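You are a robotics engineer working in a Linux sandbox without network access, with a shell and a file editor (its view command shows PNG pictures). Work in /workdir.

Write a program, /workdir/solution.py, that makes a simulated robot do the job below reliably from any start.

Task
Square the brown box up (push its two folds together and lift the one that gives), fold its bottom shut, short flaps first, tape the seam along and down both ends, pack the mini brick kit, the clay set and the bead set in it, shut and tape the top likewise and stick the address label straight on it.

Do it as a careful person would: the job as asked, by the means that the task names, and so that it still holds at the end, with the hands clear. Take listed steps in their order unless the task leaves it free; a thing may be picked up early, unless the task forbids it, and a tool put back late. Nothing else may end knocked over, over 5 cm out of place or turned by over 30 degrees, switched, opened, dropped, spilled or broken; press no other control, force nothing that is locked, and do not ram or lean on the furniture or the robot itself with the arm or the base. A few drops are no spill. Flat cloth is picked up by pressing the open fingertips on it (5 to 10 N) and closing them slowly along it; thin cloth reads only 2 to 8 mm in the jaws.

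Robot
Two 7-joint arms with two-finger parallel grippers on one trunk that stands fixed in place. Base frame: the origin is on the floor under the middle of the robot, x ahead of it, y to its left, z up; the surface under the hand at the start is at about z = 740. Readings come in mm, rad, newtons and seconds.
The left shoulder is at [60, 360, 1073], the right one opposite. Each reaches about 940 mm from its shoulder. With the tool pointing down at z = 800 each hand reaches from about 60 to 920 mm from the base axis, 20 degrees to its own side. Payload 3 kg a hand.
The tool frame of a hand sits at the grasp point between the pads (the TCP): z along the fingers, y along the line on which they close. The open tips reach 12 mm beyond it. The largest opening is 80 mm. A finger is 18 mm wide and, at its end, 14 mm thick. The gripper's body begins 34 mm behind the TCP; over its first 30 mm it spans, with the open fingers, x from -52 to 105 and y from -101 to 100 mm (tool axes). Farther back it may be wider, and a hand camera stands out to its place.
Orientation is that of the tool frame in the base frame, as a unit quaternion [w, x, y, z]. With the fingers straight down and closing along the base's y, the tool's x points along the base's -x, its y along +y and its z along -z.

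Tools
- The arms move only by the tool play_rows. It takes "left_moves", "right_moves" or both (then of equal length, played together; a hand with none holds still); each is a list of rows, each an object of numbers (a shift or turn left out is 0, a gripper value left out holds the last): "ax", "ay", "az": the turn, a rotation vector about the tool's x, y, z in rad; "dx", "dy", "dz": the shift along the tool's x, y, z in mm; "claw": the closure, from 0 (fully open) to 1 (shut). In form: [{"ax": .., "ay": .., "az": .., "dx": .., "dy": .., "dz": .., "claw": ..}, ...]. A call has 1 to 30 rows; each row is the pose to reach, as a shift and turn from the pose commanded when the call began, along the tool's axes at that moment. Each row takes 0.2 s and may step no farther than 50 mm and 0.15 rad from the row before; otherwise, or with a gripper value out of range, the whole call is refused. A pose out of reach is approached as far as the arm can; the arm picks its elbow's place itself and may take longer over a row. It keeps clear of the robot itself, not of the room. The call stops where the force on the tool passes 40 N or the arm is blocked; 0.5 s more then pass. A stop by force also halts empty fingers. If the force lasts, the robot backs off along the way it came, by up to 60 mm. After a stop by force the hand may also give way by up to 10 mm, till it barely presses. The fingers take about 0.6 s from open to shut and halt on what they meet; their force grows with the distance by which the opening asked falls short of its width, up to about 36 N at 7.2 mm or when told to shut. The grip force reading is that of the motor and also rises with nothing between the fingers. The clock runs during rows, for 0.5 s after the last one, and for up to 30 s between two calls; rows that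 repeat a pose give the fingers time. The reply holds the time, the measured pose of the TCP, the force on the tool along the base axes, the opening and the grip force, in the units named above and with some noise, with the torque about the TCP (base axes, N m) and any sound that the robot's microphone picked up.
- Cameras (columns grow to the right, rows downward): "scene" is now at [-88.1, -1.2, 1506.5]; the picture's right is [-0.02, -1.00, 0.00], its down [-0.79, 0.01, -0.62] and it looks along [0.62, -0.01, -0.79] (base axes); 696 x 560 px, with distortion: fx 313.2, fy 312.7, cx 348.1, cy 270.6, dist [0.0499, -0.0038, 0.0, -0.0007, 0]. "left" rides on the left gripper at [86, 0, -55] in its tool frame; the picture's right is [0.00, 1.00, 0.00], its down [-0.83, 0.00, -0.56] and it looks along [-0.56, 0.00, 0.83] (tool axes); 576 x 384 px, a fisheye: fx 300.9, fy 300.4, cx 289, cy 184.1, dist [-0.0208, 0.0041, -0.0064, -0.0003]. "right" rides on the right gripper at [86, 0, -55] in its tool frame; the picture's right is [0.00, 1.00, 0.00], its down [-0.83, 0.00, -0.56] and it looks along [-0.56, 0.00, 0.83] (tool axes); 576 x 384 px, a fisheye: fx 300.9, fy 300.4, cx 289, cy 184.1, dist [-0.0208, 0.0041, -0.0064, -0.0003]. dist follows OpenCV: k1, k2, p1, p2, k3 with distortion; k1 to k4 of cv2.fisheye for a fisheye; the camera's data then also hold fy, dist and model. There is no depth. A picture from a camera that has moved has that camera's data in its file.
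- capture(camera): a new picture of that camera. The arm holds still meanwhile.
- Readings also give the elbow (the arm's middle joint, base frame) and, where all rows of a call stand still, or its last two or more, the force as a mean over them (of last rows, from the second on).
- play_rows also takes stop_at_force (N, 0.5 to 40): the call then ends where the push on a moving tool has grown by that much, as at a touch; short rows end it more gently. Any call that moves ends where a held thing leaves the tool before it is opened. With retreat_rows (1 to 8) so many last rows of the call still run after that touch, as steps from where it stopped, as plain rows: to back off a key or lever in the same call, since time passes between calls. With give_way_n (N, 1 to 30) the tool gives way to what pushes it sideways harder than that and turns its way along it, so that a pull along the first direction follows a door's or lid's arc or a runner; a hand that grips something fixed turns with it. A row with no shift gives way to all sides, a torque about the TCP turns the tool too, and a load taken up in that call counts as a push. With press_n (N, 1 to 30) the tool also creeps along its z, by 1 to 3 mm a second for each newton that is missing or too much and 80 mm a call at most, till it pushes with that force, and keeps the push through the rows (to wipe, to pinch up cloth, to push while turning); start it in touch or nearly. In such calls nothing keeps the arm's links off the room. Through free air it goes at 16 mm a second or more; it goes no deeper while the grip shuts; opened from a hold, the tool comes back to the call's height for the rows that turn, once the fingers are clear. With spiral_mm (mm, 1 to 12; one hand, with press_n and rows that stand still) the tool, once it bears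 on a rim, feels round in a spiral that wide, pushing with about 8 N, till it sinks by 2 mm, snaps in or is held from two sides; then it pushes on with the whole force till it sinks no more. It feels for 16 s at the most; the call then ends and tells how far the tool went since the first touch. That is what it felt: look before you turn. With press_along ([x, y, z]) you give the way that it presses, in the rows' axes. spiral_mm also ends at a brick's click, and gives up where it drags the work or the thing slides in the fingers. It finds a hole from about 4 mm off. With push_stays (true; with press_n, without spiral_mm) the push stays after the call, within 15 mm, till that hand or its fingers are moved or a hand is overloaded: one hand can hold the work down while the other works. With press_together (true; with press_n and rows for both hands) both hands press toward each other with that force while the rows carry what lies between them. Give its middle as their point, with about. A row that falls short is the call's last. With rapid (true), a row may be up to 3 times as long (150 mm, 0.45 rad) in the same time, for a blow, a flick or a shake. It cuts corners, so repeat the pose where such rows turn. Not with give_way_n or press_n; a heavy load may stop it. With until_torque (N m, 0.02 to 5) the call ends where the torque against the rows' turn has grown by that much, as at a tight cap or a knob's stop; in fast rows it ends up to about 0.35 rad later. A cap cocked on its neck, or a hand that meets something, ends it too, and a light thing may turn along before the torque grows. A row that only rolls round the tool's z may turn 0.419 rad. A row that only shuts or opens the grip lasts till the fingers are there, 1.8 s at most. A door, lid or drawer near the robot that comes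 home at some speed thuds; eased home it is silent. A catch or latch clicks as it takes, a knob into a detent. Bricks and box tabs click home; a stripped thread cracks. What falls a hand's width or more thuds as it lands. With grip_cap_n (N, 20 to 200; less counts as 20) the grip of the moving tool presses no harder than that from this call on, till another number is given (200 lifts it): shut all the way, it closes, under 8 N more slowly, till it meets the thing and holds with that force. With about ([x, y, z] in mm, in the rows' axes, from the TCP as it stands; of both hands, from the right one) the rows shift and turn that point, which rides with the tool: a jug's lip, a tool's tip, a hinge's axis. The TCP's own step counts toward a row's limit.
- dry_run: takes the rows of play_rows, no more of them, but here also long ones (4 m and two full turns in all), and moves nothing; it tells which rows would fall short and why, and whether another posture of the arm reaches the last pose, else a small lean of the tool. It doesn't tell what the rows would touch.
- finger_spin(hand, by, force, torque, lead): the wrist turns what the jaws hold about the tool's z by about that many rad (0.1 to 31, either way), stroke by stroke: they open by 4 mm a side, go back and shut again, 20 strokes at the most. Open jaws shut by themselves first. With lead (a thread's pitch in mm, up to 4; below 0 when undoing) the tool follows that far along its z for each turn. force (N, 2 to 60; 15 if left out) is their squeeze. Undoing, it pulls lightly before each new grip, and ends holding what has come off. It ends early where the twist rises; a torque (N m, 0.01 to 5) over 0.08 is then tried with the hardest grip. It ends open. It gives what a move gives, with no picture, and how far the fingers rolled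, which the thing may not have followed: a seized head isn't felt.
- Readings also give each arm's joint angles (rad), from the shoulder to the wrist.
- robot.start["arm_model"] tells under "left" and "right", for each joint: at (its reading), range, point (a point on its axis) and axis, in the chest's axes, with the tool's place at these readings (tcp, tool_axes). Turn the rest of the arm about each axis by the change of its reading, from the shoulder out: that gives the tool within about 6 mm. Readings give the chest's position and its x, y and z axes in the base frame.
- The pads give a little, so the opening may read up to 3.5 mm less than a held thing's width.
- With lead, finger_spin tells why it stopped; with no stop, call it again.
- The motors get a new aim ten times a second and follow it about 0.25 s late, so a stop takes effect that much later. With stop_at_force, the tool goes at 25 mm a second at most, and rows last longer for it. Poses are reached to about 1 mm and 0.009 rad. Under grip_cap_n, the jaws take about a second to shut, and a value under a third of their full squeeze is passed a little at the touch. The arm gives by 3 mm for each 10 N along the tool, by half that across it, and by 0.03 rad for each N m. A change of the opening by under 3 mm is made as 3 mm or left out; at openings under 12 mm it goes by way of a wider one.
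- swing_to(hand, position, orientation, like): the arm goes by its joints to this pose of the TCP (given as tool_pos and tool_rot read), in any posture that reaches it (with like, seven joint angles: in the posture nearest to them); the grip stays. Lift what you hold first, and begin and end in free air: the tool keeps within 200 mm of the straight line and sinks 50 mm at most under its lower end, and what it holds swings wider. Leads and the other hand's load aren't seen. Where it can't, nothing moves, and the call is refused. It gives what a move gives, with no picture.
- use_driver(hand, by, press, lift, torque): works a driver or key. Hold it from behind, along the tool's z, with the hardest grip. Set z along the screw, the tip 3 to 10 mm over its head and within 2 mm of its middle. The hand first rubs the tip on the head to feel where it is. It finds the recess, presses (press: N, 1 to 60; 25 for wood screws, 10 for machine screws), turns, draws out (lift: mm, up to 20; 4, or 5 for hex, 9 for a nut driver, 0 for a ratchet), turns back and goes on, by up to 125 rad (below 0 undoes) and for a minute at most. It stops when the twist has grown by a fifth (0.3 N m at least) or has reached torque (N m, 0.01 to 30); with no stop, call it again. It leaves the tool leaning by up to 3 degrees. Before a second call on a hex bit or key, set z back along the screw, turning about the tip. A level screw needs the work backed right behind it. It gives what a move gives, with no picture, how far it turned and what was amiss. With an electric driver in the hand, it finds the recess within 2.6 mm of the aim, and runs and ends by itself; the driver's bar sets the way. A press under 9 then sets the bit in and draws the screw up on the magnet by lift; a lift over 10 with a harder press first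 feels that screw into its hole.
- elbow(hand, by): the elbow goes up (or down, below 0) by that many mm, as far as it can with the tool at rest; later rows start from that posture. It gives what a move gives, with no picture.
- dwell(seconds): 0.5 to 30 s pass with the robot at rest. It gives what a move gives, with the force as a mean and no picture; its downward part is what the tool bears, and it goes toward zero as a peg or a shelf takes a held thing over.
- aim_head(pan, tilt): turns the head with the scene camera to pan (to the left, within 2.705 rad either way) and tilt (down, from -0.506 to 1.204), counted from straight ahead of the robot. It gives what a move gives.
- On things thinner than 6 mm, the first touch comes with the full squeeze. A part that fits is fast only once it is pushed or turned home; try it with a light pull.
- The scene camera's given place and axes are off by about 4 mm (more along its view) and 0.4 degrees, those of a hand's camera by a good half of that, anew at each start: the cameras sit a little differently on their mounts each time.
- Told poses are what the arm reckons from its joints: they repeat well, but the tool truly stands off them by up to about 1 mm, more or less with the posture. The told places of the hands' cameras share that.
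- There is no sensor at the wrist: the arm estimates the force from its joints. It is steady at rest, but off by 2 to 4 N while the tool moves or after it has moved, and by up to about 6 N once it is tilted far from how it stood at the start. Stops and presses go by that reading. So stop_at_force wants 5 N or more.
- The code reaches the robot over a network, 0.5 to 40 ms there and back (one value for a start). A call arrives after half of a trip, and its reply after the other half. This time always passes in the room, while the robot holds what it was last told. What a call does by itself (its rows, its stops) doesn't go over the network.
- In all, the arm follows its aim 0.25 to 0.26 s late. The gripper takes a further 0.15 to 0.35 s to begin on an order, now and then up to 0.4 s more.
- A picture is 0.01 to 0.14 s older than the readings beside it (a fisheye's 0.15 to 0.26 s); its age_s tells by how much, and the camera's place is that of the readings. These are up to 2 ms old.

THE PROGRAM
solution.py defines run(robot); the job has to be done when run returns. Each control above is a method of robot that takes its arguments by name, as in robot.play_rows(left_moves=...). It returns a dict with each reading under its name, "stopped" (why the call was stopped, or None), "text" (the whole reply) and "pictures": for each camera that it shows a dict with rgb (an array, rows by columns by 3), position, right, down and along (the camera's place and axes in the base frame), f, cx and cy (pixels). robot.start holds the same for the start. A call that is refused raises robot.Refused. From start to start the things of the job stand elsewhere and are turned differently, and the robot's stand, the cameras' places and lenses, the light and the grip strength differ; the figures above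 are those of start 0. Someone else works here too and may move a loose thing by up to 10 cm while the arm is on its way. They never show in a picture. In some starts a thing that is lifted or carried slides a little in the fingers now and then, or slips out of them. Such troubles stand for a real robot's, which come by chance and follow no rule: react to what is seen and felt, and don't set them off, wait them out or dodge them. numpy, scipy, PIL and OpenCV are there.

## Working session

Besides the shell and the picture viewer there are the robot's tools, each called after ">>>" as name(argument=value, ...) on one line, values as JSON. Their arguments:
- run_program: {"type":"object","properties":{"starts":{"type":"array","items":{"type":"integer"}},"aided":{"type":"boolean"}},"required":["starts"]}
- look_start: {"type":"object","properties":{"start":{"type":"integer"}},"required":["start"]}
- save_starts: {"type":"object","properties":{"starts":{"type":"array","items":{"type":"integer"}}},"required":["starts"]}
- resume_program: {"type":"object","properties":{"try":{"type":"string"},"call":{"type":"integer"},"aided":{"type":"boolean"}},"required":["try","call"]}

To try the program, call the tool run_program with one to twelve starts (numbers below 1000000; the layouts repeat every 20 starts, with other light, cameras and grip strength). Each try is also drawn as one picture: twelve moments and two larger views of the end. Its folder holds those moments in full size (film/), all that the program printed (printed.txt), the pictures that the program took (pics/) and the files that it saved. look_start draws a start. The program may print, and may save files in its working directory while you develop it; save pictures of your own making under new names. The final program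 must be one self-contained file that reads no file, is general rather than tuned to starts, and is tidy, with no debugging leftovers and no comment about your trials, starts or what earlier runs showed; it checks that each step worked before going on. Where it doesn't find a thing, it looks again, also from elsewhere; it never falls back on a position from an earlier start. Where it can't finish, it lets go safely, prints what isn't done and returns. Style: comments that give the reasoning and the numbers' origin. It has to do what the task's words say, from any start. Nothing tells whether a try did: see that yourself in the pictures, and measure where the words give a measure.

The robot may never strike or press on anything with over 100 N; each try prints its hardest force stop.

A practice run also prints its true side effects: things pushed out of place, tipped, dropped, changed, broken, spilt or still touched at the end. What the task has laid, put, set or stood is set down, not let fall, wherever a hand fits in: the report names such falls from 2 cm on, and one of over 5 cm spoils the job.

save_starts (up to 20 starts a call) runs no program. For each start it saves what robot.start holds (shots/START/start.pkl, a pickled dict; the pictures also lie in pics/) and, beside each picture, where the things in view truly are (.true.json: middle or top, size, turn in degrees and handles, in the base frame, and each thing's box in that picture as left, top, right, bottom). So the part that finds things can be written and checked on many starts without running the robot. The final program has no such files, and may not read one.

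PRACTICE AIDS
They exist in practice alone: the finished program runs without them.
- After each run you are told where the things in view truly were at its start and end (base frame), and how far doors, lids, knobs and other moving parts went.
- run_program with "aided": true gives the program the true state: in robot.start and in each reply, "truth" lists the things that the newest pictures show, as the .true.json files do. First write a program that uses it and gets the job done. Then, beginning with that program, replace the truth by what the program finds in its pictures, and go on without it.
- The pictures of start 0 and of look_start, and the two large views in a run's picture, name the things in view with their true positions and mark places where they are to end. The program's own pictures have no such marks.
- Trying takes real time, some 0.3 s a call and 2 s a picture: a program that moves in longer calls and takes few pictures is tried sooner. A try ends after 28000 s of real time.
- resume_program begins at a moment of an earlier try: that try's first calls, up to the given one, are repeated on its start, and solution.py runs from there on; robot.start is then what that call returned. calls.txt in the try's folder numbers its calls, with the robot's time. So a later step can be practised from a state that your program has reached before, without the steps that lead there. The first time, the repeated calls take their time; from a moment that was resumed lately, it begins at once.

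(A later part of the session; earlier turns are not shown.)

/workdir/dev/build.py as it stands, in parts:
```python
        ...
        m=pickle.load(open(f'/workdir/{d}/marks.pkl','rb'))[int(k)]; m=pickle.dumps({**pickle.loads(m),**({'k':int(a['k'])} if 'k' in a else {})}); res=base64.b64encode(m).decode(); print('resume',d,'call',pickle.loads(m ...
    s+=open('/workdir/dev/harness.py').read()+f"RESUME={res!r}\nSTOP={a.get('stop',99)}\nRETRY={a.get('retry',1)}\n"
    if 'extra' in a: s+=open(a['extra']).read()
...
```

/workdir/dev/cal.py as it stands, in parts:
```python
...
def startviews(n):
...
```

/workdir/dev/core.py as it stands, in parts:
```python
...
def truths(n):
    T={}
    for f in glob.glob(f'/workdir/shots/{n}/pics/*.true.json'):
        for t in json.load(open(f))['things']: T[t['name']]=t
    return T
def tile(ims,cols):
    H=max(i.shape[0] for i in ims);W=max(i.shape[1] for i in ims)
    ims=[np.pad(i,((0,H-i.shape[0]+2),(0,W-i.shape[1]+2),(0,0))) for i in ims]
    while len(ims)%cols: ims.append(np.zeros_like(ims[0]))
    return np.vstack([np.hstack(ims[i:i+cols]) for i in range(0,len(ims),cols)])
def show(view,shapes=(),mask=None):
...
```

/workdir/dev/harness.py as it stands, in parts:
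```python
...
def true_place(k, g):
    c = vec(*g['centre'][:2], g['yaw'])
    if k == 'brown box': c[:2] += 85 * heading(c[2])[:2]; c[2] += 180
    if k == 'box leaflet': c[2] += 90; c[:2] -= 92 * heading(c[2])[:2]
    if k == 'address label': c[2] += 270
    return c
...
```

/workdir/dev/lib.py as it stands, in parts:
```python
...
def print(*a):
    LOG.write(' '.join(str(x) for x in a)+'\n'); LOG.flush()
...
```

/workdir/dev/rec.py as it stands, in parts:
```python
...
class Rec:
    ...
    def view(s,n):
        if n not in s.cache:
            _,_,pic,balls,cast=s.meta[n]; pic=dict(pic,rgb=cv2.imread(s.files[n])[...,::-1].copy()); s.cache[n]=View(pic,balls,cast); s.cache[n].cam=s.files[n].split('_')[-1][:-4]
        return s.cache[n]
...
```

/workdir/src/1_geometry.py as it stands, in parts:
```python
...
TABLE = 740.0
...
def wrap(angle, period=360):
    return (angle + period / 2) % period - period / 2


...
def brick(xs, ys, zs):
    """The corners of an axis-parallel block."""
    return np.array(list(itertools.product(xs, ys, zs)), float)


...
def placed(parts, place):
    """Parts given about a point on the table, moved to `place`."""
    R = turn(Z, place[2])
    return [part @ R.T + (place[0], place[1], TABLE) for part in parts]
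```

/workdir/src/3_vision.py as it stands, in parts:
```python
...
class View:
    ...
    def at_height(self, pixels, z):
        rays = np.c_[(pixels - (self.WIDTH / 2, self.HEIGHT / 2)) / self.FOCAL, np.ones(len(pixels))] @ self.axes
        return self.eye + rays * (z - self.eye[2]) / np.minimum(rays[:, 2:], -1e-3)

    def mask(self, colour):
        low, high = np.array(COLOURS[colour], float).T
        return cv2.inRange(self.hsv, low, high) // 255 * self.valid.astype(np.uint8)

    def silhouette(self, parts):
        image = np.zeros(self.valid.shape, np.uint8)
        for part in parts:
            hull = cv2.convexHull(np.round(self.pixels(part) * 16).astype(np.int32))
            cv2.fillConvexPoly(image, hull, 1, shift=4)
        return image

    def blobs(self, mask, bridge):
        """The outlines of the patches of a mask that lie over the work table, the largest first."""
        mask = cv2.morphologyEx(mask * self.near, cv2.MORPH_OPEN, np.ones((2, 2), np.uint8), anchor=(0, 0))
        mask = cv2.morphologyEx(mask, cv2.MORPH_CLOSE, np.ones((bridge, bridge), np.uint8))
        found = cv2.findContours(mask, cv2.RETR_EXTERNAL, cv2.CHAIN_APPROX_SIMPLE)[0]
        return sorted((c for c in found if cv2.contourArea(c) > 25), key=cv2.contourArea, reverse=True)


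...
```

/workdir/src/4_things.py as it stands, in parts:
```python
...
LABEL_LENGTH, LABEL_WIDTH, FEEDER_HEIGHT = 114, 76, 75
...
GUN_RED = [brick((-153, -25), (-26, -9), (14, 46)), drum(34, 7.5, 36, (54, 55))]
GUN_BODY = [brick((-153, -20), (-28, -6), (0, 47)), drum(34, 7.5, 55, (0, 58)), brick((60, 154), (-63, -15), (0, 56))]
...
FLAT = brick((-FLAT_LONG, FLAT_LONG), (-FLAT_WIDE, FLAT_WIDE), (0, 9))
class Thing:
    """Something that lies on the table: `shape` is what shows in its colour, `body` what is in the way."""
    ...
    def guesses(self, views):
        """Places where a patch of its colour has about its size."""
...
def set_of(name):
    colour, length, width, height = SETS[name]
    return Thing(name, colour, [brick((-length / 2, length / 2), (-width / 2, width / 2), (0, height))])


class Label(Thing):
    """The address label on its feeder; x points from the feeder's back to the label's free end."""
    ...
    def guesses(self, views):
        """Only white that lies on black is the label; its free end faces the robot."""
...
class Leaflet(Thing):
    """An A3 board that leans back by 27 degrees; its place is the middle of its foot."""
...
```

```bash
cd /workdir/dev; export OMP_NUM_THREADS=1; cat harness.py; cat core.py; time python v2.py f 041_start24 041_start22 041_start27 041_start38
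```

```text
# ================================================================================== DEV HARNESS
import pickle, base64, time, traceback, sys, builtins
np.set_printoptions(suppress=True, precision=1, linewidth=220)
LOG = open('log.txt', 'w')
def log(*a):
    LOG.write(' '.join(str(x) for x in a).replace('np.float64', '') + '\n'); LOG.flush()
class Proxy:
    def __init__(s, robot, n, T):
        s.r = robot; s.n = n; s.T = T; s.Refused = robot.Refused; s.start = dict(robot.start); s.note(s.start); s.clock = s.start.get('clock', 0); s.last = s.start
    def note(s, r):
        for t in r.get('truth') or []: s.T[t['name']] = t
    def __getattr__(s, name):
        f = getattr(s.r, name)
        def g(**k):
            fr = sys._getframe(1); where = []
            while fr:
                if fr.f_code.co_name not in ('call', 'g', '<lambda>', 'run', '<module>', 'move', 'go') and fr.f_locals.get('self').__class__.__name__ in ('Job', 'Rig'): where.append(fr.f_code.co_name)
                fr = fr.f_back
            try: r = f(**k)
            except s.r.Refused as e:
                log('   REFUSED', name, e); raise
            s.n += 1; s.note(r)
            if name == 'capture': log(f'  #{s.n} capture', k['camera']); return r
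            s.clock = r['clock']; s.last = r
            o = f"  #{s.n} {r['clock']:.0f}s {where[0] if where else ''}{'' if name == 'play_rows' else ' ' + name}"
            for h in HANDS:
                if h + '_moves' in k or k.get('hand') == h or norm(r[h + '_ft_force']) > 6:
                    o += f" {h[0].upper()}{np.round(r[h + '_tool_pos']).astype(int)} F{np.round(r[h + '_ft_force']).astype(int)} w{r[h + '_grip_width']:.0f}"
                    if norm(r[h + '_wrist_torque']) > .45: o += f" T{np.array(r[h + '_wrist_torque'])}"
            (cl, rl), (cr, rr) = (s.arms[h].balls(np.array([r[h + '_joint angles']])) for h in HANDS); d = cdist(cl[0], cr[0]) - rl[:, None] - rr
            bad = r['stopped'] or 'out of reach' in r['text']
            if d.min() < 40 or bad: o += f" gap{d.min():.0f}{tuple(int(x) for x in np.unravel_index(d.argmin(), d.shape))}"
            if bad or name == 'swing_to': o += ''.join(f" q{h[0]}{np.array(r[h + '_joint angles'])}" for h in HANDS if bad or h == k['hand'])
            if r['stopped']: o += ' STOP ' + str(r['stopped'])
            for line in r['text'].splitlines():
                if line.startswith('heard') or 'out of reach' in line: o += ' | ' + line[:420]
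            log(o + ' ' + s.brief())
            return r
        return g
    def brief(s):
        if 'brown box left wall' not in s.T: return ''
        T = s.T; o = f"box{np.round(T['brown box']['centre']).astype(int)} y{T['brown box']['yaw']:.0f} w{T['brown box left wall']['now']:.0f} "
        for end in ('bottom', 'top'):
            o += end[0] + ','.join(f"{T[k]['now']:.0f}" if k in T else '?' for k in (f'brown box {w} {end} flap' for w in ('left', 'right', 'back', 'front'))) + ' '
        o = o.replace('  ', ' ')
        if o == getattr(s, 'said', None): return ''
        s.said = o; return o
    def box_place(s):
        T = s.T
        if not all(f'brown box {w} wall' in T for w in ('back',)): return None
        a, b = np.array(T['brown box']['centre']), np.array(T['brown box back wall']['centre'])
        return np.r_[(a + b) / 2, T['brown box']['yaw'], T['brown box']['tilt']]
TRUE_NAMES = {'brown box': 'brown box', 'brick kit': 'mini brick kit', 'tape gun': 'red tape gun', 'leaflet': 'box leaflet'}
def true_place(k, g):
    c = vec(*g['centre'][:2], g['yaw'])
    if k == 'brown box': c[:2] += 85 * heading(c[2])[:2]; c[2] += 180
    if k == 'box leaflet': c[2] += 90; c[:2] -= 92 * heading(c[2])[:2]
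    if k == 'address label': c[2] += 270
    return c
RECORD = open('record.pkl', 'wb')
def record(*a): pickle.dump(a, RECORD); RECORD.flush()
def instrument(P):
    v0 = View.__init__
    def init(self, pic, balls, cast=None):
        v0(self, pic, balls, cast); self.n = P.n; record('view', P.n, {k: v for k, v in pic.items() if k != 'rgb'}, balls, cast)
    View.__init__ = init
    f0 = Thing.find
    def find(self, views):
        record('find', self.name, self.place, [v.n for v in views], dict(P.T))
        t = time.process_time(); ok = f0(self, views); k = TRUE_NAMES.get(self.name, self.name); o = f'  find {self.name}: {self.place if ok else "NO"} ({time.process_time() - t:.1f}s)'
        if ok and k in P.T:
            e = self.place - true_place(k, P.T[k]); e[2] = wrap(e[2], 180); o += f' err {e}'
        log(o); return ok
    Thing.find = find
    r0 = Box.refit
    def refit(self, views, *a, **k):
        record('refit', freeze(self), [v.n for v in views], a, k, dict(P.T))
        box, match = r0(self, views, *a, **k)
        log(f'  refit {self.place} -> {box.place} skew {box.skew:.1f} flaps {box.flaps.round()} match {match:.2f} true {P.box_place()}'); return box, match
    Box.refit = refit
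def run(robot):
    state = pickle.loads(base64.b64decode(RESUME)) if RESUME else None
    P = Proxy(robot, state['n'] if state else 0, state['T'] if state else {})
    if state:
        P.start.update({k: v for k, v in state['last'].items() if k not in P.start}); P.start['arm_model'] = state['arm_model']
    job = Job(P); P.arms = job.rig.arms; instrument(P)
    if state:
        job.__dict__.update(thaw(state['job'])); job.rig.aim, job.rig.casts, job.rig.first = state['aim'], state['casts'], state['first']
    first = state['k'] if state else 0; marks = {}; stages0 = job.stages; skip = [first]
    class Halt(BaseException): pass
    def mark(k):
        marks.setdefault(k, pickle.dumps(dict(k=k, n=P.n, T=P.T, job=freeze({a: b for a, b in job.__dict__.items() if a not in ('rig', 'stages', 'clear_hands')}), aim=job.rig.aim, casts=job.rig.casts, first=job.rig.first,
                                     arm_model=P.start['arm_model'], last={a: b for a, b in P.last.items() if a not in ('pictures', 'truth')})))
        pickle.dump(marks, open('marks.pkl', 'wb'))
    def wrapped(k, step):
        def f():
            if k < skip[0]: return
            skip[0] = 0; t = time.process_time(); mark(k)
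            if k >= STOP: raise Halt
            log(f'== {k} {step.__name__} (call {P.n}, {P.clock:.0f}s)')
            try: step()
            except Exception as e:
                log(traceback.format_exc()); builtins.print(f'[{k} {step.__name__} call {P.n}]', end=' ')
                if not RETRY: builtins.print(repr(e)); raise Halt
                raise
            log(f'   cpu {time.process_time() - t:.1f}')
        return f
    count = itertools.count()
    job.stages = lambda: [(what, [wrapped(next(count), step) for step in steps]) for what, steps in stages0()]
    try: job.work(); mark(next(count))
    except Halt: pass
    except Exception: log(traceback.format_exc()); builtins.print(traceback.format_exc()[-400:])
    if 'after' in globals(): after(job, P)
    log(f'== end (call {P.n}, {P.clock:.0f}s)')
def freeze(o):
    if isinstance(o, dict): return {k: freeze(v) for k, v in o.items()}
    if isinstance(o, list): return [freeze(v) for v in o]
    if type(o).__name__ in ('Thing', 'Label', 'Leaflet', 'Box'): return {'__class__': type(o).__name__, **o.__dict__}
    return o
def thaw(o):
    if isinstance(o, list): return [thaw(v) for v in o]
    if isinstance(o, dict) and '__class__' in o:
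        if o['__class__'] == 'Box': return Box(o['place'], o['tilt'], o['flaps'], o['skew'])
        n = o['name']
        t = Label() if o['__class__'] == 'Label' else Leaflet() if o['__class__'] == 'Leaflet' else set_of(n) if n in SETS else Thing(n, o['colour'], o['shape'], o['body'])
        t.place = o['place']; return t
    if isinstance(o, dict): return {k: thaw(v) for k, v in o.items()}
    return o
import glob,json,pickle,sys,os
for f in sorted(glob.glob('/workdir/src/[1-9]_*.py')): exec(compile(open(f).read(),f,'exec'))
np.set_printoptions(suppress=True,precision=1,linewidth=200)
def load(f):
    f=f[:-4] if f.endswith('.png') else f
    p=json.load(open(f+'.json')); p['rgb']=cv2.imread(f+'.png')[...,::-1].copy(); return p
def truths(n):
    T={}
    for f in glob.glob(f'/workdir/shots/{n}/pics/*.true.json'):
        for t in json.load(open(f))['things']: T[t['name']]=t
    return T
def tile(ims,cols):
    H=max(i.shape[0] for i in ims);W=max(i.shape[1] for i in ims)
    ims=[np.pad(i,((0,H-i.shape[0]+2),(0,W-i.shape[1]+2),(0,0))) for i in ims]
    while len(ims)%cols: ims.append(np.zeros_like(ims[0]))
    return np.vstack([np.hstack(ims[i:i+cols]) for i in range(0,len(ims),cols)])
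def show(view,shapes=(),mask=None):
    h=view.hsv.copy(); h[...,0]%=360; im=np.clip(cv2.cvtColor(h,cv2.COLOR_HSV2BGR)*130,0,255).astype(np.uint8); im[~view.valid]//=3
    if mask is not None:
        cv2.drawContours(im,cv2.findContours(mask.astype(np.uint8),cv2.RETR_LIST,cv2.CHAIN_APPROX_NONE)[0],-1,(255,255,0),1)
    for parts in shapes:
        w,n,_=outline(view,parts)
        for p in view.pixels(w@np.vstack(parts)): cv2.circle(im,tuple(np.round(p*4).astype(int).tolist()),3,(0,255,255),-1,shift=2)
    return im
== 041_start24
[4, 5, 6] brown box True [-0.8 -2.8  0.2]
[4, 5, 6] brick kit True [-0.6  0.   0.9]
[4, 5, 6] clay set True [-0.4  2.3  2.1]
[4, 5, 6] bead set False None
[4, 5, 6] tape gun True [ 2.3 -0.2  1.1]
[4, 5, 6] address label False None
[4, 5, 6] leaflet False None
[8, 9, 10] bead set True [ 3.9 -2.9  0.9]
[8, 9, 10] address label False None
[8, 9, 10] leaflet False None
[12, 13, 14] address label False None
[12, 13, 14] leaflet False None
[16, 17, 18] address label False None
[16, 17, 18] leaflet False None
[20, 21, 22] address label True [0.  0.2 2. ]
[20, 21, 22] leaflet False None
[25, 26, 27] brown box True [3.2 4.2 1.1]
== 041_start22
[4, 5, 6] brown box False None
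[4, 5, 6] brick kit True [ 2.   3.8 -0.3]
[4, 5, 6] clay set True [ 0.6  1.1 -1.3]
[4, 5, 6] bead set True [2.1 2.7 0.8]
[4, 5, 6] tape gun True [2.8 0.5 0.8]
[4, 5, 6] address label True [ 1.5  2.1 -0.1]
[4, 5, 6] leaflet False None
[8, 9, 10] brown box True [ 1.  -0.9 -0. ]
[8, 9, 10] leaflet False None
[13] clay set True [ 1.2 -4.2  0.3]
[29, 30, 31] brown box True [-1.2  0.8 -0.6]
[42, 43, 44] brown box True [-0.6  1.  -0.2]
[48, 49, 50] brown box True [ 0.2  2.9 -0.3]
== 041_start27
[4, 5, 6] brown box True [1.4 1.1 0.2]
[4, 5, 6] brick kit True [-4.1 -1.1 -0.1]
[4, 5, 6] clay set True [-0.2 -0.3  1. ]
[4, 5, 6] bead set True [ 1.   3.8 -0. ]
[4, 5, 6] tape gun True [4.  5.8 0.7]
[4, 5, 6] address label True [ 0.7 -0.4  0.5]
[4, 5, 6] leaflet True [0.4 2.7 2. ]
[9, 10, 11] brown box True [0.1 3.7 0.5]
== 041_start38
[4, 5, 6] brown box True [-3.9 -1.5 -0.3]
[4, 5, 6] brick kit True [-4.   0.   2.4]
[4, 5, 6] clay set True [-3.  -1.1 -0. ]
[4, 5, 6] bead set True [-1.3 -0.9  1.3]
[4, 5, 6] tape gun True [-1.3  2.   0.4]
[4, 5, 6] address label False None
[4, 5, 6] leaflet False None
[8, 9, 10] address label False None
[8, 9, 10] leaflet False None
[12, 13, 14] address label False None
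[12, 13, 14] leaflet False None
[16, 17, 18] address label False None
[16, 17, 18] leaflet False None
[20, 21, 22] address label True [-1.6  0.1  1.5]
[20, 21, 22] leaflet False None
[27, 28, 29] brown box True [-2.1  0.8 -0.3]
[40, 41, 42] brown box True [-2.9  0.5 -0.3]
[46, 47, 48] brown box True [-4.4  0.7  0.1]
real	0m6.581s
user	0m6.355s
sys	0m0.389s
```

```bash
cd /workdir/dev; cat t1.py; cat v1.py; ls ../shots | head -50; ls ../runs/041_start24/pics | head -40
```

```text
exec(open('/workdir/dev/cal.py').read().split("if __name__")[0])
import time
ims=[]; L={}
for n in range(20):
    t0=time.time(); Vs=startviews(n); T=truths(n); vs=list(Vs.values()); o=f'{n:2d}'
    th={'brown box':Thing('flat','brown',[brick((-205,205),(-137,137),(0,9))]),'mini brick kit':set_of('brick kit'),'clay set':set_of('clay set'),'bead set':set_of('bead set'),'address label':Label(),'red tape gun':Thing('gun','red',GUN_RED,GUN_BODY),'box leaflet':Leaflet()}
    for k,t in th.items():
        ok=t.find(vs); g=T.get(k)
        if not ok: o+=f' | {k[-5:]} NONE'; continue
        if g is None: o+=f' | ({t.place[0]:.0f},{t.place[1]:.0f},{t.place[2]:.0f})'; continue
        c=vec(*g['centre'][:2],g['yaw'])
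        if k=='brown box': c[:2]+=85*heading(c[2])[:2]
        if k=='box leaflet': c[2]+=90; c[:2]-=92*heading(c[2])[:2]
        if k=='address label': c[2]+=90
        e=t.place-c; o+=f' | {e[0]:4.1f} {e[1]:4.1f} {wrap(e[2],180):4.1f}'
    e=table_edge(Vs['scene']); print(o,f'edge {e[0][0]:.0f} {yaw_of(e[1]):.0f}',f'{time.time()-t0:.1f}s'); L[n]=({t.name:t.place for t in th.values()},e)
    im=show(Vs['scene'],[placed(t.shape,t.place) for t in th.values() if t.place is not None]); p=Vs['scene'].pixels(np.array([e[0]+s*500*np.cross(Z,e[1]) for s in(1,-1)])).astype(int); cv2.line(im,tuple(p[0].tolist()),tuple(p[1].tolist()),(0,0,255)); ims.append(im[120:400,230:630])
pickle.dump(L,open('/workdir/dev/layouts.pkl','wb')); cv2.imwrite('/workdir/m.png',tile(ims,4))
exec(open('/workdir/dev/rec.py').read())
r=Rec(sys.argv[1]); ims=[]; seen=set()
for a in r.R:
    if a[0]=='refit' and tuple(a[2]) not in seen and (len(sys.argv)<3 or a[2][0] in eval(sys.argv[2])):
        seen.add(tuple(a[2])); box=thaw(a[1]); t=true_box(a[5]); vs=[r.view(n) for n in a[2]]; b,m=box.refit(vs,*a[3],**a[4]); print(a[2],box.place,b.place,t,round(m,2))
        for v in vs: ims.append(show(v,[Box(t,box.tilt,box.flaps).parts()],v.mask('brown'))[40:520,100:740])
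cv2.imwrite('/workdir/m.png',tile(ims,3))
0
1
10
11
12
13
14
15
16
17
18
19
2
3
4
5
6
7
8
9
000_left.json
000_left.png
000_right.json
000_right.png
000_scene.json
000_scene.png
004_scene.json
004_scene.png
005_left.json
005_left.png
006_right.json
006_right.png
008_scene.json
008_scene.png
009_left.json
009_left.png
010_right.json
010_right.png
012_scene.json
012_scene.png
013_left.json
013_left.png
014_right.json
014_right.png
016_scene.json
016_scene.png
017_left.json
017_left.png
018_right.json
018_right.png
020_scene.json
020_scene.png
021_left.json
021_left.png
022_right.json
022_right.png
026_scene.json
026_scene.png
027_left.json
027_left.png
```

```bash
cd /workdir/dev; export OMP_NUM_THREADS=1; cat > v3.py <<'E'
exec(open('/workdir/dev/rec.py').read())
# v3.py colour run:views ...
ims=[]
for a in sys.argv[2:]:
    run,ns=a.split(':'); r=Rec(run)
    for n in eval(ns+','):
        v=r.view(n); ims.append(show(v,[],v.mask(sys.argv[1]))[20:520,90:750]); print(run,n,v.grey)
cv2.imwrite('/workdir/m.png',tile(ims,3))
E
python v3.py white 041_start24:4,5,6 041_start38:4,5,6
```

```text
041_start24 4 [172.  163.  144.2]
041_start24 5 [143.5 145.7 133.4]
041_start24 6 [149.3 143.6 124.4]
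041_start38 4 [127.  118.3 106.2]
041_start38 5 [136.4 126.1 115.2]
041_start38 6 [133.8 126.2 114.8]
```

View /workdir/m.png

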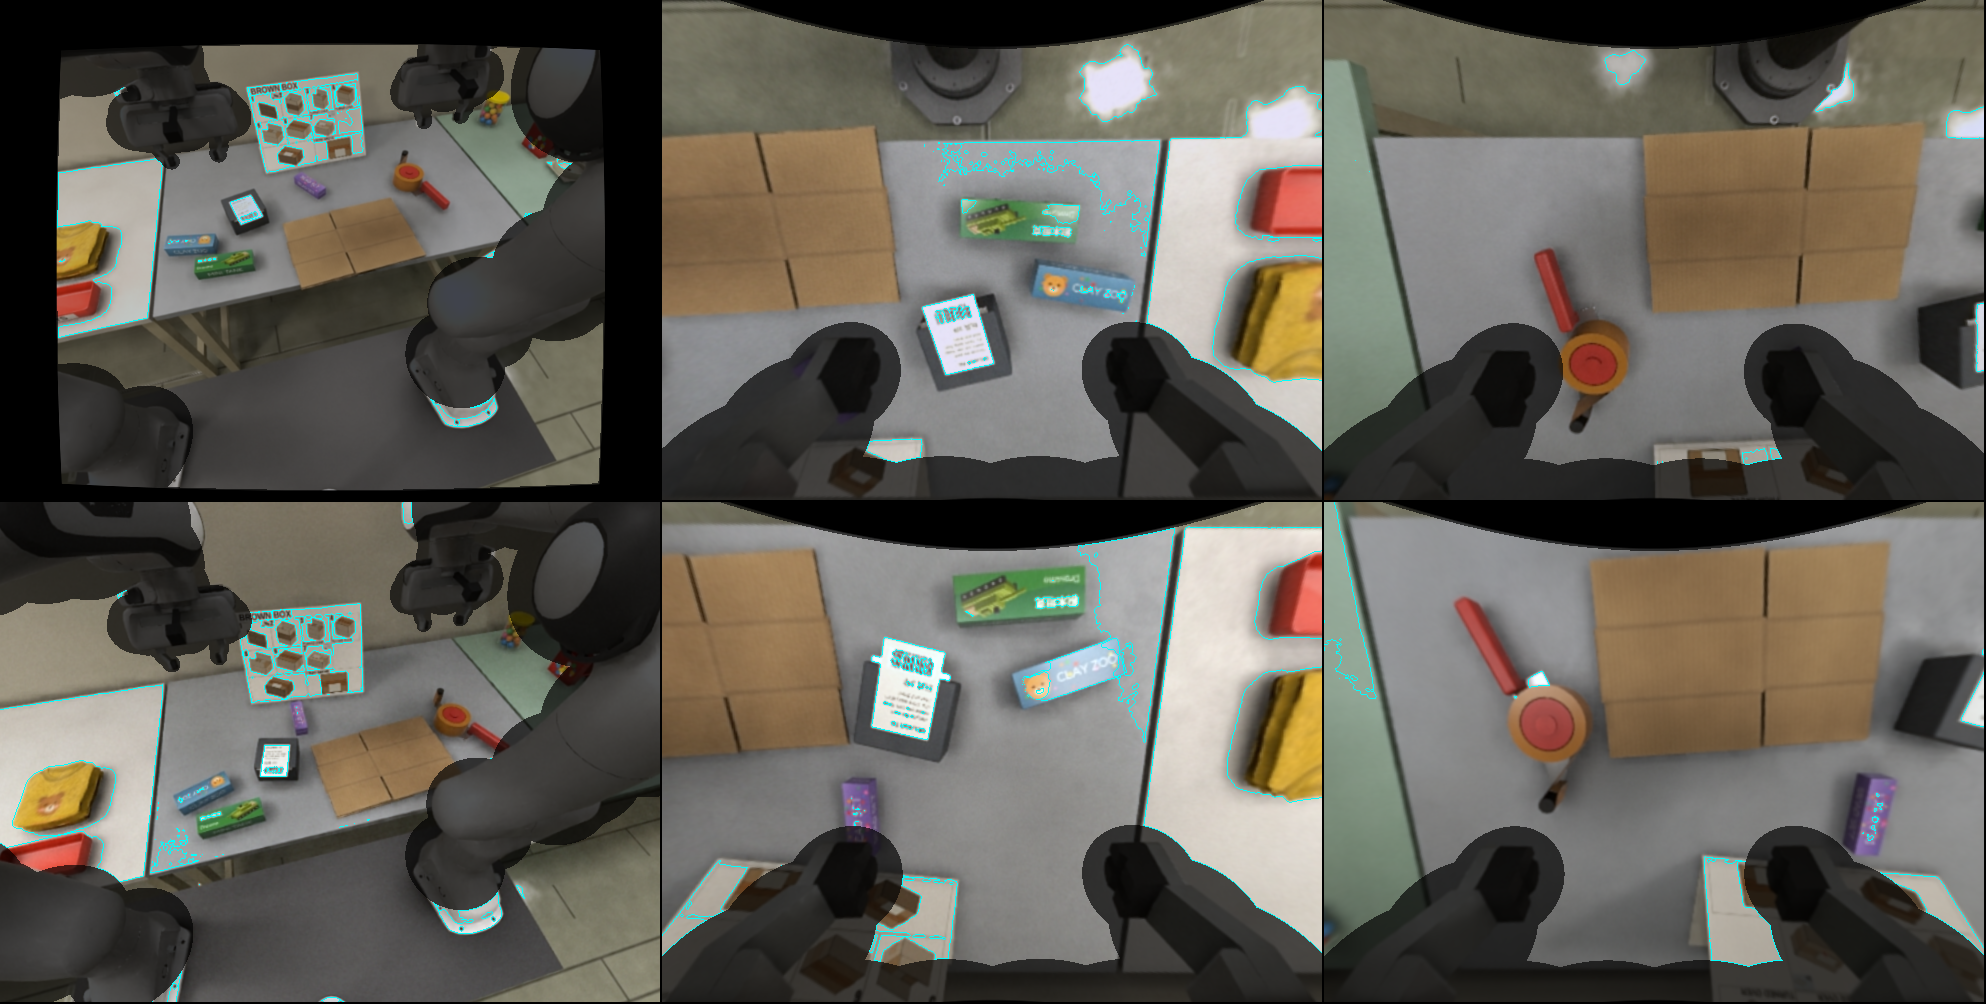

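```bash
cd /workdir/dev; export OMP_NUM_THREADS=1; cat > v4.py <<'E'
exec(open('/workdir/dev/rec.py').read())
for run in ('041_start24','041_start38','041_start22'):
    r=Rec(run); vs=[r.view(n) for n in (4,5,6)]; print(run)
    T=[a for a in r.R if a[0]=='find'][0][4]
    print({k:np.round(T[k]['centre']) for k in T if 'lea' in k or 'label' in k or 'bead' in k})
    L=Label()
    for g in Thing.guesses(L,vs):
        place=(g[0],g[1],180+wrap(g[2],180)); frame = [brick((-80, 25), (-55, 55), (FEEDER_HEIGHT,))]
        o=[]
        for view in vs:
            rim = view.silhouette(placed(frame, place)) * view.valid * (1 - view.silhouette(placed(L.shape, place)))
            o.append((int(rim.sum()), round(float((rim*view.mask('black')).sum()/(rim.sum()+1)),2), np.round(np.percentile(view.hsv[rim>0][:,2],[20,50,80]),2).tolist() if rim.sum() else None))
        print(' label',np.round(g),o)
    for view in vs:
        for blob in view.blobs(view.mask("white"), 7)[:4]:
            ground = view.at_height(blob[:, 0].astype(float), TABLE)
            foot = ground[ground[:, 0] < ground[:, 0].min() + 110]
            print(' leaf',view.cam,foot[:,0].min().round(),np.ptp(foot[:,1]).round(),cv2.contourArea(blob))
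    for nm in ('bead set',):
        t=set_of(nm); print(nm,[np.round(g) for g in t.guesses(vs)])
        for view in vs: print([ (cv2.contourArea(b), np.round(cv2.minAreaRect(view.at_height(b[:,0].astype(float),TABLE+17)[:,:2].astype(np.float32))[1])) for b in view.blobs(view.mask('purple'),5)[:3]])
E
python v4.py
```

```text
041_start24
{'bead set': array([ 775., -167.,  757.]), 'address label': array([647.,  70., 815.]), 'label feeder': array([672.,  76., 777.])}
 label [654.  75.  14.] [(351, 0.0, [0.55, 0.57, 0.7]), (2139, 0.0, [0.62, 0.65, 0.8]), (2141, 0.0, [0.59, 0.63, 1.0])]
 label [317. 266. 112.] [(776, 0.3, [0.45, 1.06, 1.13]), (3878, 0.0, [0.91, 0.97, 1.05]), (0, 0.0, None)]
 label [644.  70.  14.] [(372, 0.03, [0.55, 0.57, 0.67]), (2145, 0.0, [0.62, 0.64, 0.66]), (2179, 0.0, [0.58, 0.62, 0.84])]
 label [850. -42.  90.] [(267, 0.0, [0.92, 0.98, 0.99]), (978, 0.0, [1.05, 1.07, 1.09]), (91, 0.0, [0.99, 1.0, 1.0])]
 label [647.  67.  15.] [(356, 0.02, [0.55, 0.58, 0.79]), (2142, 0.0, [0.62, 0.64, 0.7]), (2189, 0.0, [0.58, 0.6, 0.7])]
 label [359. -39.  90.] [(605, 0.26, [0.35, 1.04, 1.09]), (3957, 0.0, [0.75, 0.82, 1.18]), (4010, 0.0, [0.9, 0.97, 1.16])]
 label [ 863. -265.   90.] [(238, 0.0, [0.79, 0.83, 1.0]), (0, 0.0, None), (841, 0.0, [0.84, 0.88, 0.99])]
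 leaf scene 376.0 79.0 3308.5
 leaf scene 668.0 103.0 545.5
 leaf scene 920.0 261.0 227.0
 leaf left 365.0 78.0 9184.5
 leaf left 368.0 329.0 8460.0
 leaf left 246.0 111.0 3684.0
 leaf left 608.0 115.0 3669.5
 leaf right 611.0 110.0 3617.5
 leaf right 316.0 111.0 2232.5
 leaf right 259.0 56.0 807.5
 leaf right 275.0 52.0 593.5
bead set [array([ 787., -158.,   32.])]
[(425.0, array([161.,  68.]))]
[]
[]
041_start38
{'bead set': array([642., -90., 757.]), 'address label': array([437.,  12., 815.]), 'label feeder': array([463.,   6., 777.]), 'box leaflet': array([ 841., -155.,  873.])}
 label [436.  12. 166.] [(506, 0.11, [0.53, 0.57, 0.7]), (3086, 0.0, [0.57, 0.59, 0.65]), (3141, 0.0, [0.65, 0.68, 0.75])]
 label [229. 288.  91.] [(957, 0.11, [0.58, 1.16, 1.26]), (1506, 0.0, [1.29, 1.34, 1.38]), (0, 0.0, None)]
 label [432.  10. 166.] [(513, 0.14, [0.53, 0.56, 0.62]), (3105, 0.0, [0.57, 0.6, 0.65]), (3201, 0.01, [0.65, 0.68, 0.94])]
 label [433.  11. 166.] [(511, 0.12, [0.53, 0.56, 0.63]), (3114, 0.0, [0.57, 0.6, 0.65]), (3161, 0.0, [0.65, 0.68, 0.84])]
 leaf scene 220.0 211.0 6272.5
 leaf scene 755.0 275.0 2046.0
 leaf scene 426.0 102.0 790.0
 leaf scene 735.0 50.0 784.0
 leaf left 217.0 79.0 15858.0
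 leaf left 219.0 131.0 12794.0
 leaf left 357.0 122.0 5522.0
 leaf left 755.0 155.0 3763.0
 leaf right 358.0 120.0 5786.0
 leaf right 729.0 97.0 4929.0
 leaf right 761.0 180.0 2081.0
 leaf right 415.0 32.0 216.0
bead set [array([645., -91., 178.]), array([613., -95., 178.]), array([643., -90., 178.])]
[(393.0, array([ 46., 163.]))]
[(1619.0, array([57., 92.]))]
[(3063.0, array([ 67., 143.]))]
041_start22
{'bead set': array([ 718., -201.,  757.]), 'address label': array([573., 281., 815.]), 'label feeder': array([598., 280., 777.])}
 label [585. 287. 177.] [(436, 0.54, [0.48, 0.51, 0.71]), (1492, 0.42, [0.48, 0.54, 0.9]), (0, 0.0, None)]
 label [ 816. -294.  170.] [(240, 0.0, [0.94, 0.98, 1.41]), (35, 0.0, [1.07, 1.08, 1.09]), (984, 0.0, [0.86, 1.19, 1.33])]
 label [573. 282. 177.] [(445, 0.63, [0.45, 0.5, 0.64]), (1749, 0.62, [0.46, 0.5, 0.55]), (0, 0.0, None)]
 label [299. 275.  93.] [(811, 0.33, [0.44, 0.66, 0.86]), (2581, 0.0, [0.71, 0.92, 1.01]), (0, 0.0, None)]
 label [ 838. -325.   13.] [(229, 0.0, [0.97, 1.31, 1.41]), (0, 0.0, None), (718, 0.0, [0.82, 0.87, 0.9])]
 leaf scene 786.0 274.0 1673.5
 leaf scene 594.0 85.0 676.0
 leaf scene 862.0 70.0 187.0
 leaf scene 418.0 52.0 27.5
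 leaf left 773.0 120.0 4048.0
 leaf left 532.0 95.0 3859.5
 leaf left 237.0 88.0 3022.5
 leaf left 376.0 61.0 348.5
 leaf right 772.0 154.0 2088.5
 leaf right 864.0 84.0 1232.5
 leaf right 255.0 69.0 1013.0
 leaf right 254.0 28.0 446.0
bead set [array([ 727., -199.,   91.]), array([ 707., -245.,  114.])]
[(477.5, array([ 78., 137.]))]
[(587.5, array([33., 89.]))]
[]
```

>>> save_starts(starts=[20,21,22,23,24,25,26,27,28,29,30,31,32,33,34,35,36,37,38,39])

```text
shots/20: start.pkl, pics/000_scene.true.json, pics/000_right.true.json, pics/000_left.true.json
shots/21: start.pkl, pics/000_scene.true.json, pics/000_right.true.json, pics/000_left.true.json
shots/22: start.pkl, pics/000_scene.true.json, pics/000_right.true.json, pics/000_left.true.json
shots/23: start.pkl, pics/000_scene.true.json, pics/000_right.true.json, pics/000_left.true.json
shots/24: start.pkl, pics/000_scene.true.json, pics/000_right.true.json, pics/000_left.true.json
shots/25: start.pkl, pics/000_scene.true.json, pics/000_right.true.json, pics/000_left.true.json
shots/26: start.pkl, pics/000_scene.true.json, pics/000_right.true.json, pics/000_left.true.json
shots/27: start.pkl, pics/000_scene.true.json, pics/000_right.true.json, pics/000_left.true.json
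shots/28: start.pkl, pics/000_scene.true.json, pics/000_right.true.json, pics/000_left.true.json
shots/29: start.pkl, pics/000_scene.true.json, pics/000_right.true.json, pics/000_left.true.json
shots/30: start.pkl, pics/000_scene.true.json, pics/000_right.true.json, pics/000_left.true.json
shots/31: start.pkl, pics/000_scene.true.json, pics/000_right.true.json, pics/000_left.true.json
shots/32: start.pkl, pics/000_scene.true.json, pics/000_right.true.json, pics/000_left.true.json
shots/33: start.pkl, pics/000_scene.true.json, pics/000_right.true.json, pics/000_left.true.json
shots/34: start.pkl, pics/000_scene.true.json, pics/000_right.true.json, pics/000_left.true.json
shots/35: start.pkl, pics/000_scene.true.json, pics/000_right.true.json, pics/000_left.true.json
shots/36: start.pkl, pics/000_scene.true.json, pics/000_right.true.json, pics/000_left.true.json
shots/37: start.pkl, pics/000_scene.true.json, pics/000_right.true.json, pics/000_left.true.json
shots/38: start.pkl, pics/000_scene.true.json, pics/000_right.true.json, pics/000_left.true.json
shots/39: start.pkl, pics/000_scene.true.json, pics/000_right.true.json, pics/000_left.true.json
```

>>> save_starts(starts=[40,41,42,43,44,45,46,47,48,49,50,51,52,53,54,55,56,57,58,59])

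```text
shots/40: start.pkl, pics/000_scene.true.json, pics/000_right.true.json, pics/000_left.true.json
shots/41: start.pkl, pics/000_scene.true.json, pics/000_right.true.json, pics/000_left.true.json
shots/42: start.pkl, pics/000_scene.true.json, pics/000_right.true.json, pics/000_left.true.json
shots/43: start.pkl, pics/000_scene.true.json, pics/000_right.true.json, pics/000_left.true.json
shots/44: start.pkl, pics/000_scene.true.json, pics/000_right.true.json, pics/000_left.true.json
shots/45: start.pkl, pics/000_scene.true.json, pics/000_right.true.json, pics/000_left.true.json
shots/46: start.pkl, pics/000_scene.true.json, pics/000_right.true.json, pics/000_left.true.json
shots/47: start.pkl, pics/000_scene.true.json, pics/000_right.true.json, pics/000_left.true.json
shots/48: start.pkl, pics/000_scene.true.json, pics/000_right.true.json, pics/000_left.true.json
shots/49: start.pkl, pics/000_scene.true.json, pics/000_right.true.json, pics/000_left.true.json
shots/50: start.pkl, pics/000_scene.true.json, pics/000_right.true.json, pics/000_left.true.json
shots/51: start.pkl, pics/000_scene.true.json, pics/000_right.true.json, pics/000_left.true.json
shots/52: start.pkl, pics/000_scene.true.json, pics/000_right.true.json, pics/000_left.true.json
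shots/53: start.pkl, pics/000_scene.true.json, pics/000_right.true.json, pics/000_left.true.json
shots/54: start.pkl, pics/000_scene.true.json, pics/000_right.true.json, pics/000_left.true.json
shots/55: start.pkl, pics/000_scene.true.json, pics/000_right.true.json, pics/000_left.true.json
shots/56: start.pkl, pics/000_scene.true.json, pics/000_right.true.json, pics/000_left.true.json
shots/57: start.pkl, pics/000_scene.true.json, pics/000_right.true.json, pics/000_left.true.json
shots/58: start.pkl, pics/000_scene.true.json, pics/000_right.true.json, pics/000_left.true.json
shots/59: start.pkl, pics/000_scene.true.json, pics/000_right.true.json, pics/000_left.true.json
```

```bash
cd /workdir/dev; cat cal.py; cat col.py
```

```text
exec(open('/workdir/dev/core.py').read())
def q2R(q): return Rotation.from_quat([q[1],q[2],q[3],q[0]]).as_matrix()
def startviews(n):
    BASES=[vec(60,y,z) for y in(360,-360) for z in(780,870,960)]
    S=pickle.load(open(f'/workdir/shots/{n}/start.pkl','rb')); arms={h:Arm(S,h) for h in HANDS}; out={}
    for c,p in S['pictures'].items():
        C,Rr=list(BASES),[100]*6
        for h in HANDS:
            q=np.array([S[h+'_joint angles']]); cs,rs=arms[h].balls(q)
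            if c!=h: C+=list(cs[0]); Rr+=list(rs+8)
            pos,R=np.array(S[h+'_tool_pos']),q2R(S[h+'_tool_rot']); w=S[h+'_grip_width']/2
            for s in(1,-1):
                for b in((0,w+7,4,17),(0,w+13,-12,19),(0,w+17,-27,21)): C.append(pos+R@vec(0,s*b[1],b[2])); Rr.append(b[3])
            for y in range(-90,91,20): C.append(pos+R@vec(0,y,-63)); Rr.append(40)
        out[c]=View(p,list(zip(C,Rr)))
    return out
if __name__=='__main__':
    ims=[]
    for n in(2,8,14,3,17):
        Vs=startviews(n); T=truths(n); g=T['red tape gun']; pl=(*g['centre'][:2],g['yaw'])
        def shape(x): return placed([brick((x[3],x[4]),(x[5],x[6]),(x[7],x[8])),drum(34,7.5,x[9],(x[10]-1,x[10]))],x[:3])
        vs=[Vs['right'],Vs['scene']]; ms=[v.mask('red') for v in vs]
        ms=[cv2.morphologyEx(m,cv2.MORPH_CLOSE,np.ones((3,3),np.uint8)) for m in ms]
        x,s,u=fit(vs,ms,shape,[*pl,-153,-28,-27,-7,12,46,35,56],[2,2,.5,10,10,5,5,5,5,10,3]); print(n,x-np.r_[pl,np.zeros(8)],round(s,2))
        if n in(2,8): ims.append(show(vs[0],[shape(x)],ms[0])[60:460,60:780])
    for n in(2,9,13,15,16,18,6):
        Vs=startviews(n); T=truths(n); g=T['box leaflet']; pl=(*g['centre'][:2],g['yaw']+90)
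        def shape(x): return placed([np.array([(x[3]+d*sind(x[4])+t,y,d*cosd(x[4])) for d in(0,x[5]) for y in(-210,210) for t in(0,2)])],x[:3])
        vs=list(Vs.values()); ms=[cv2.morphologyEx(v.mask('white')|v.mask('brown'),cv2.MORPH_CLOSE,np.ones((3,3),np.uint8)) for v in vs]
        x,s,u=fit(vs,ms,shape,[*pl,-96,27,297],[1,2,.5,20,10,20]); print(n,x-np.r_[pl,np.zeros(3)],round(s,2))
        if n in(9,15): ims.append(show(Vs['scene'],[shape(x)],Vs['scene'].mask('white'))[60:460,60:780])
    cv2.imwrite('/workdir/m.png',tile(ims,2))
from tools import *
from lay import things
def samp(p,c,l,w,yaw,z):
    a=rad(yaw); u=V(math.cos(a),math.sin(a),0); v=np.cross(Z,u); g=np.random.default_rng(0).uniform(-.45,.45,(400,2))
    uv=project(p,V(c[0],c[1],z)+g[:,:1]*l*u+g[:,1:]*w*v).round().astype(int); H,W=p['rgb'].shape[:2]
    uv=uv[(uv>=0).all(1)&(uv[:,0]<W)&(uv[:,1]<H)]; return p['rgb'][uv[:,1],uv[:,0]].astype(float)
for n in range(0,20):
    T=things(n); o=f'{n:2d}'
    p=load(f'/workdir/shots/{n}/pics/000_scene'); 
    s=samp(p,(520,-150),400,900,0,740); ch=np.log(s+4); ch=ch-ch.mean(1,keepdims=True); k=np.linalg.norm(ch,axis=1)<.22; tb=np.median(s[k],0); o+=f' table {tb.astype(int)}'
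    for name in('brown box','mini brick kit','clay set','bead set','label feeder','address label'):
        t=T.get(name)
        if not t: continue
        s=samp(p,t['centre'],*t['size'][:2],t['yaw'],t['foot_top_z'][1] if 'feeder' not in name else 780)/tb*100
        if 'feeder' in name: s=s[np.argsort(s.sum(1))[:120]]
        h=cv2.cvtColor((s/255).astype(np.float32)[None],cv2.COLOR_RGB2HSV)[0]; m=np.median(h,0); o+=f' | {name.split()[-2][:4]} {m[0]:.0f} {m[1]:.2f} {m[2]*2.55:.2f}'
    print(o)
```

```bash
cd /workdir/dev; export OMP_NUM_THREADS=1; cat > c2.py <<'E'
exec(open('/workdir/dev/cal.py').read().split("if __name__")[0])
H=open('/workdir/dev/harness.py').read(); exec(H[H.index('def true_place'):H.index('RECORD =')])
from collections import defaultdict
S=defaultdict(list)
def things(n):
    T={**truths(n%20),**truths(n)}
    th={'brown box':Thing('flat','brown',[FLAT]),'mini brick kit':set_of('brick kit'),'clay set':set_of('clay set'),'bead set':set_of('bead set'),'address label':Label(),'red tape gun':Thing('gun','red',GUN_RED,GUN_BODY),'box leaflet':Leaflet()}
    for k,t in th.items():
        if k in T: t.place=true_place(k,T[k])
    return {k:t for k,t in th.items() if t.place is not None}
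if __name__=='__main__':
  for n in range(60):
    Vs=startviews(n); th=things(n)
    for c,v in Vs.items():
        alls=np.zeros(v.valid.shape,np.uint8)
        for k,t in th.items(): alls|=v.silhouette(placed(t.body,t.place))
        for k,t in th.items():
            sil=cv2.erode(v.silhouette(placed(t.shape,t.place)),np.ones((5,5)))*v.valid
            if sil.sum()>150:
                h=v.hsv[sil>0]; S[k,c=='scene'].append(np.r_[n,np.percentile(h,[15,50,85],axis=0).T.ravel(),v.mask(t.colour)[sil>0].mean()])
        L=th.get('address label')
        if L:
            rim=cv2.erode(v.silhouette(placed([brick((-80, 25), (-55, 55), (FEEDER_HEIGHT,))],L.place))*(1-v.silhouette(placed(L.shape,L.place))),np.ones((2,2)))*v.valid
            if rim.sum()>100: h=v.hsv[rim>0]; S['feeder',c=='scene'].append(np.r_[n,np.percentile(h,[15,50,85],axis=0).T.ravel(),0])
        tb=v.silhouette([brick((400,740),(-550,250),(TABLE,))])*(1-cv2.dilate(alls,np.ones((7,7))))*v.valid
        if tb.sum()>2000: h=v.hsv[tb>0]; S['table',c=='scene'].append(np.r_[n,np.percentile(h,[3,50,97],axis=0).T.ravel(),0])
  np.set_printoptions(precision=2)
  for k in sorted(S):
    a=np.array(S[k]); print(k,len(a),'worst',a[a[:,-1].argsort()[:3],0]); print('   min',a[:,1:].min(0)); print('   med',np.median(a[:,1:],0)); print('   max',a[:,1:].max(0))
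E
python c2.py
```

```text
('address label', False) 110 worst [30.  0. 54.]
   min [ 4.27 19.98 30.11  0.01  0.02  0.03  1.09  1.41  1.57  0.69]
   med [33.15 38.48 42.42  0.03  0.05  0.07  1.33  1.74  1.82  0.87]
   max [ 54.71 235.43 313.04   0.07   0.09   0.11   1.78   1.96   2.02   1.  ]
('address label', True) 59 worst [ 3.  2. 50.]
   min [ 0.12 22.65 32.06  0.01  0.01  0.02  0.63  1.38  1.55  0.62]
   med [34.37 38.74 45.28  0.03  0.05  0.06  1.29  1.63  1.77  0.85]
   max [156.03 208.12 295.91   0.06   0.07   0.1    1.56   1.81   1.96   0.96]
('bead set', False) 119 worst [54. 55.  0.]
   min [212.06 263.49 266.58   0.08   0.28   0.36   0.48   0.63   0.83   0.7 ]
   med [264.17 267.07 280.25   0.22   0.34   0.4    0.67   1.04   1.22   0.94]
   max [268.04 275.5  289.64   0.28   0.38   0.43   1.01   1.22   1.4    1.  ]
('bead set', True) 60 worst [55. 14.  3.]
   min [261.32 265.51 275.19   0.16   0.28   0.34   0.47   0.67   1.01   0.84]
   med [266.03 271.71 282.73   0.24   0.31   0.37   0.69   1.02   1.21   0.99]
   max [268.92 276.55 290.59   0.27   0.35   0.4    1.06   1.22   1.38   1.  ]
('box leaflet', False) 74 worst [42. 35. 22.]
   min [30.06 32.52 34.23  0.07  0.09  0.27  0.79  1.14  1.29  0.19]
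   med [31.99 35.29 38.38  0.09  0.11  0.38  0.93  1.36  1.49  0.59]
   max [34.64 41.71 44.71  0.13  0.15  0.48  1.03  1.51  1.63  0.71]
('box leaflet', True) 37 worst [ 9. 42. 11.]
   min [29.95 32.65 35.38  0.08  0.09  0.28  0.8   1.24  1.38  0.45]
   med [31.9  35.12 37.98  0.09  0.11  0.33  0.9   1.33  1.46  0.56]
   max [33.57 38.33 41.7   0.11  0.13  0.41  0.96  1.44  1.58  0.64]
('brown box', False) 120 worst [38. 31. 35.]
   min [30.53 31.23 31.61  0.07  0.44  0.45  0.58  0.82  1.    0.78]
   med [31.56 32.2  32.89  0.45  0.46  0.47  0.8   1.    1.13  0.98]
   max [32.63 33.08 37.42  0.46  0.49  0.51  1.04  1.17  1.26  1.  ]
('brown box', True) 60 worst [ 3. 37.  6.]
   min [30.37 31.19 32.05  0.43  0.45  0.45  0.69  0.9   1.06  0.91]
   med [31.36 32.03 32.82  0.44  0.46  0.47  0.83  1.    1.13  0.99]
   max [31.98 32.82 34.27  0.46  0.48  0.5   0.99  1.12  1.25  1.  ]
('clay set', False) 91 worst [10. 45. 14.]
   min [ 26.84 200.25 202.75   0.05   0.13   0.22   0.35   0.43   0.5    0.3 ]
   med [172.24 203.54 205.37   0.2    0.36   0.44   0.8    1.16   1.37   0.76]
   max [206.39 209.16 230.86   0.33   0.44   0.5    1.68   1.85   2.07   1.  ]
('clay set', True) 60 worst [45. 55. 32.]
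   min [ 54.76 201.25 203.45   0.17   0.32   0.39   0.44   0.9    1.14   0.73]
   med [185.01 202.9  204.68   0.24   0.36   0.44   0.71   1.06   1.29   0.82]
   max [198.91 204.54 206.38   0.28   0.39   0.47   1.01   1.23   1.45   0.87]
('feeder', False) 117 worst [0. 0. 1.]
   min [ 28.44  92.54 199.14   0.01   0.01   0.02   0.41   0.44   0.53   0.  ]
   med [166.   207.9  219.24   0.02   0.04   0.06   0.53   0.56   0.62   0.  ]
   max [209.59 220.34 265.94   0.04   0.07   0.09   0.7    1.03   1.61   0.  ]
('feeder', True) 56 worst [0. 1. 2.]
   min [ 21.99  31.82 191.51   0.01   0.02   0.03   0.32   0.46   0.53   0.  ]
   med [ 46.56 193.39 217.91   0.02   0.04   0.06   0.49   0.55   0.83   0.  ]
   max [193.24 219.98 249.81   0.03   0.05   0.09   0.56   1.17   1.72   0.  ]
('mini brick kit', False) 47 worst [42.  3. 10.]
   min [ 59.09  79.49 112.13   0.03   0.08   0.1    0.29   0.36   0.47   0.  ]
   med [ 93.89 116.07 129.37   0.11   0.25   0.42   0.73   0.98   1.34   0.45]
   max [126.15 130.07 224.71   0.26   0.44   0.54   1.32   1.67   1.99   0.87]
('mini brick kit', True) 60 worst [ 3. 14. 26.]
   min [ 70.03 113.78 122.64   0.06   0.32   0.49   0.41   0.69   0.87   0.53]
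   med [ 81.04 117.43 128.34   0.26   0.44   0.55   0.54   0.86   1.04   0.73]
   max [ 97.33 126.06 132.69   0.33   0.47   0.59   0.78   1.     1.18   0.78]
('red tape gun', False) 38 worst [12. 58. 32.]
   min [2.15 2.78 3.62 0.55 0.58 0.61 0.67 1.   1.17 0.84]
   med [3.36 3.95 4.51 0.62 0.7  0.73 0.83 1.19 1.28 0.98]
   max [ 4.17  4.84 13.57  0.68  0.74  0.78  1.39  1.51  1.55  1.  ]
('red tape gun', True) 38 worst [ 2.  3. 31.]
   min [2.35 3.8  4.29 0.14 0.67 0.74 0.75 0.94 1.15 0.62]
   med [3.62 4.34 5.29 0.65 0.72 0.75 0.92 1.18 1.27 0.95]
   max [ 4.16  4.76 24.99  0.7   0.76  0.79  1.14  1.31  1.43  1.  ]
('table', False) 120 worst [0. 0. 1.]
   min [-16.29  17.89  53.41   0.     0.01   0.02   0.55   0.97   1.07   0.  ]
   med [  0.48 117.99 316.19   0.     0.01   0.03   0.72   1.01   1.14   0.  ]
   max [ 81.64 241.5  335.32   0.01   0.03   0.75   0.83   1.05   1.36   0.  ]
('table', True) 60 worst [0. 1. 2.]
   min [-17.65  36.48 225.96   0.     0.01   0.02   0.58   0.99   1.08   0.  ]
   med [ -2.76 126.49 321.04   0.     0.01   0.03   0.77   1.02   1.15   0.  ]
   max [ 83.3  244.32 337.26   0.     0.02   0.79   0.89   1.1    1.27   0.  ]
```

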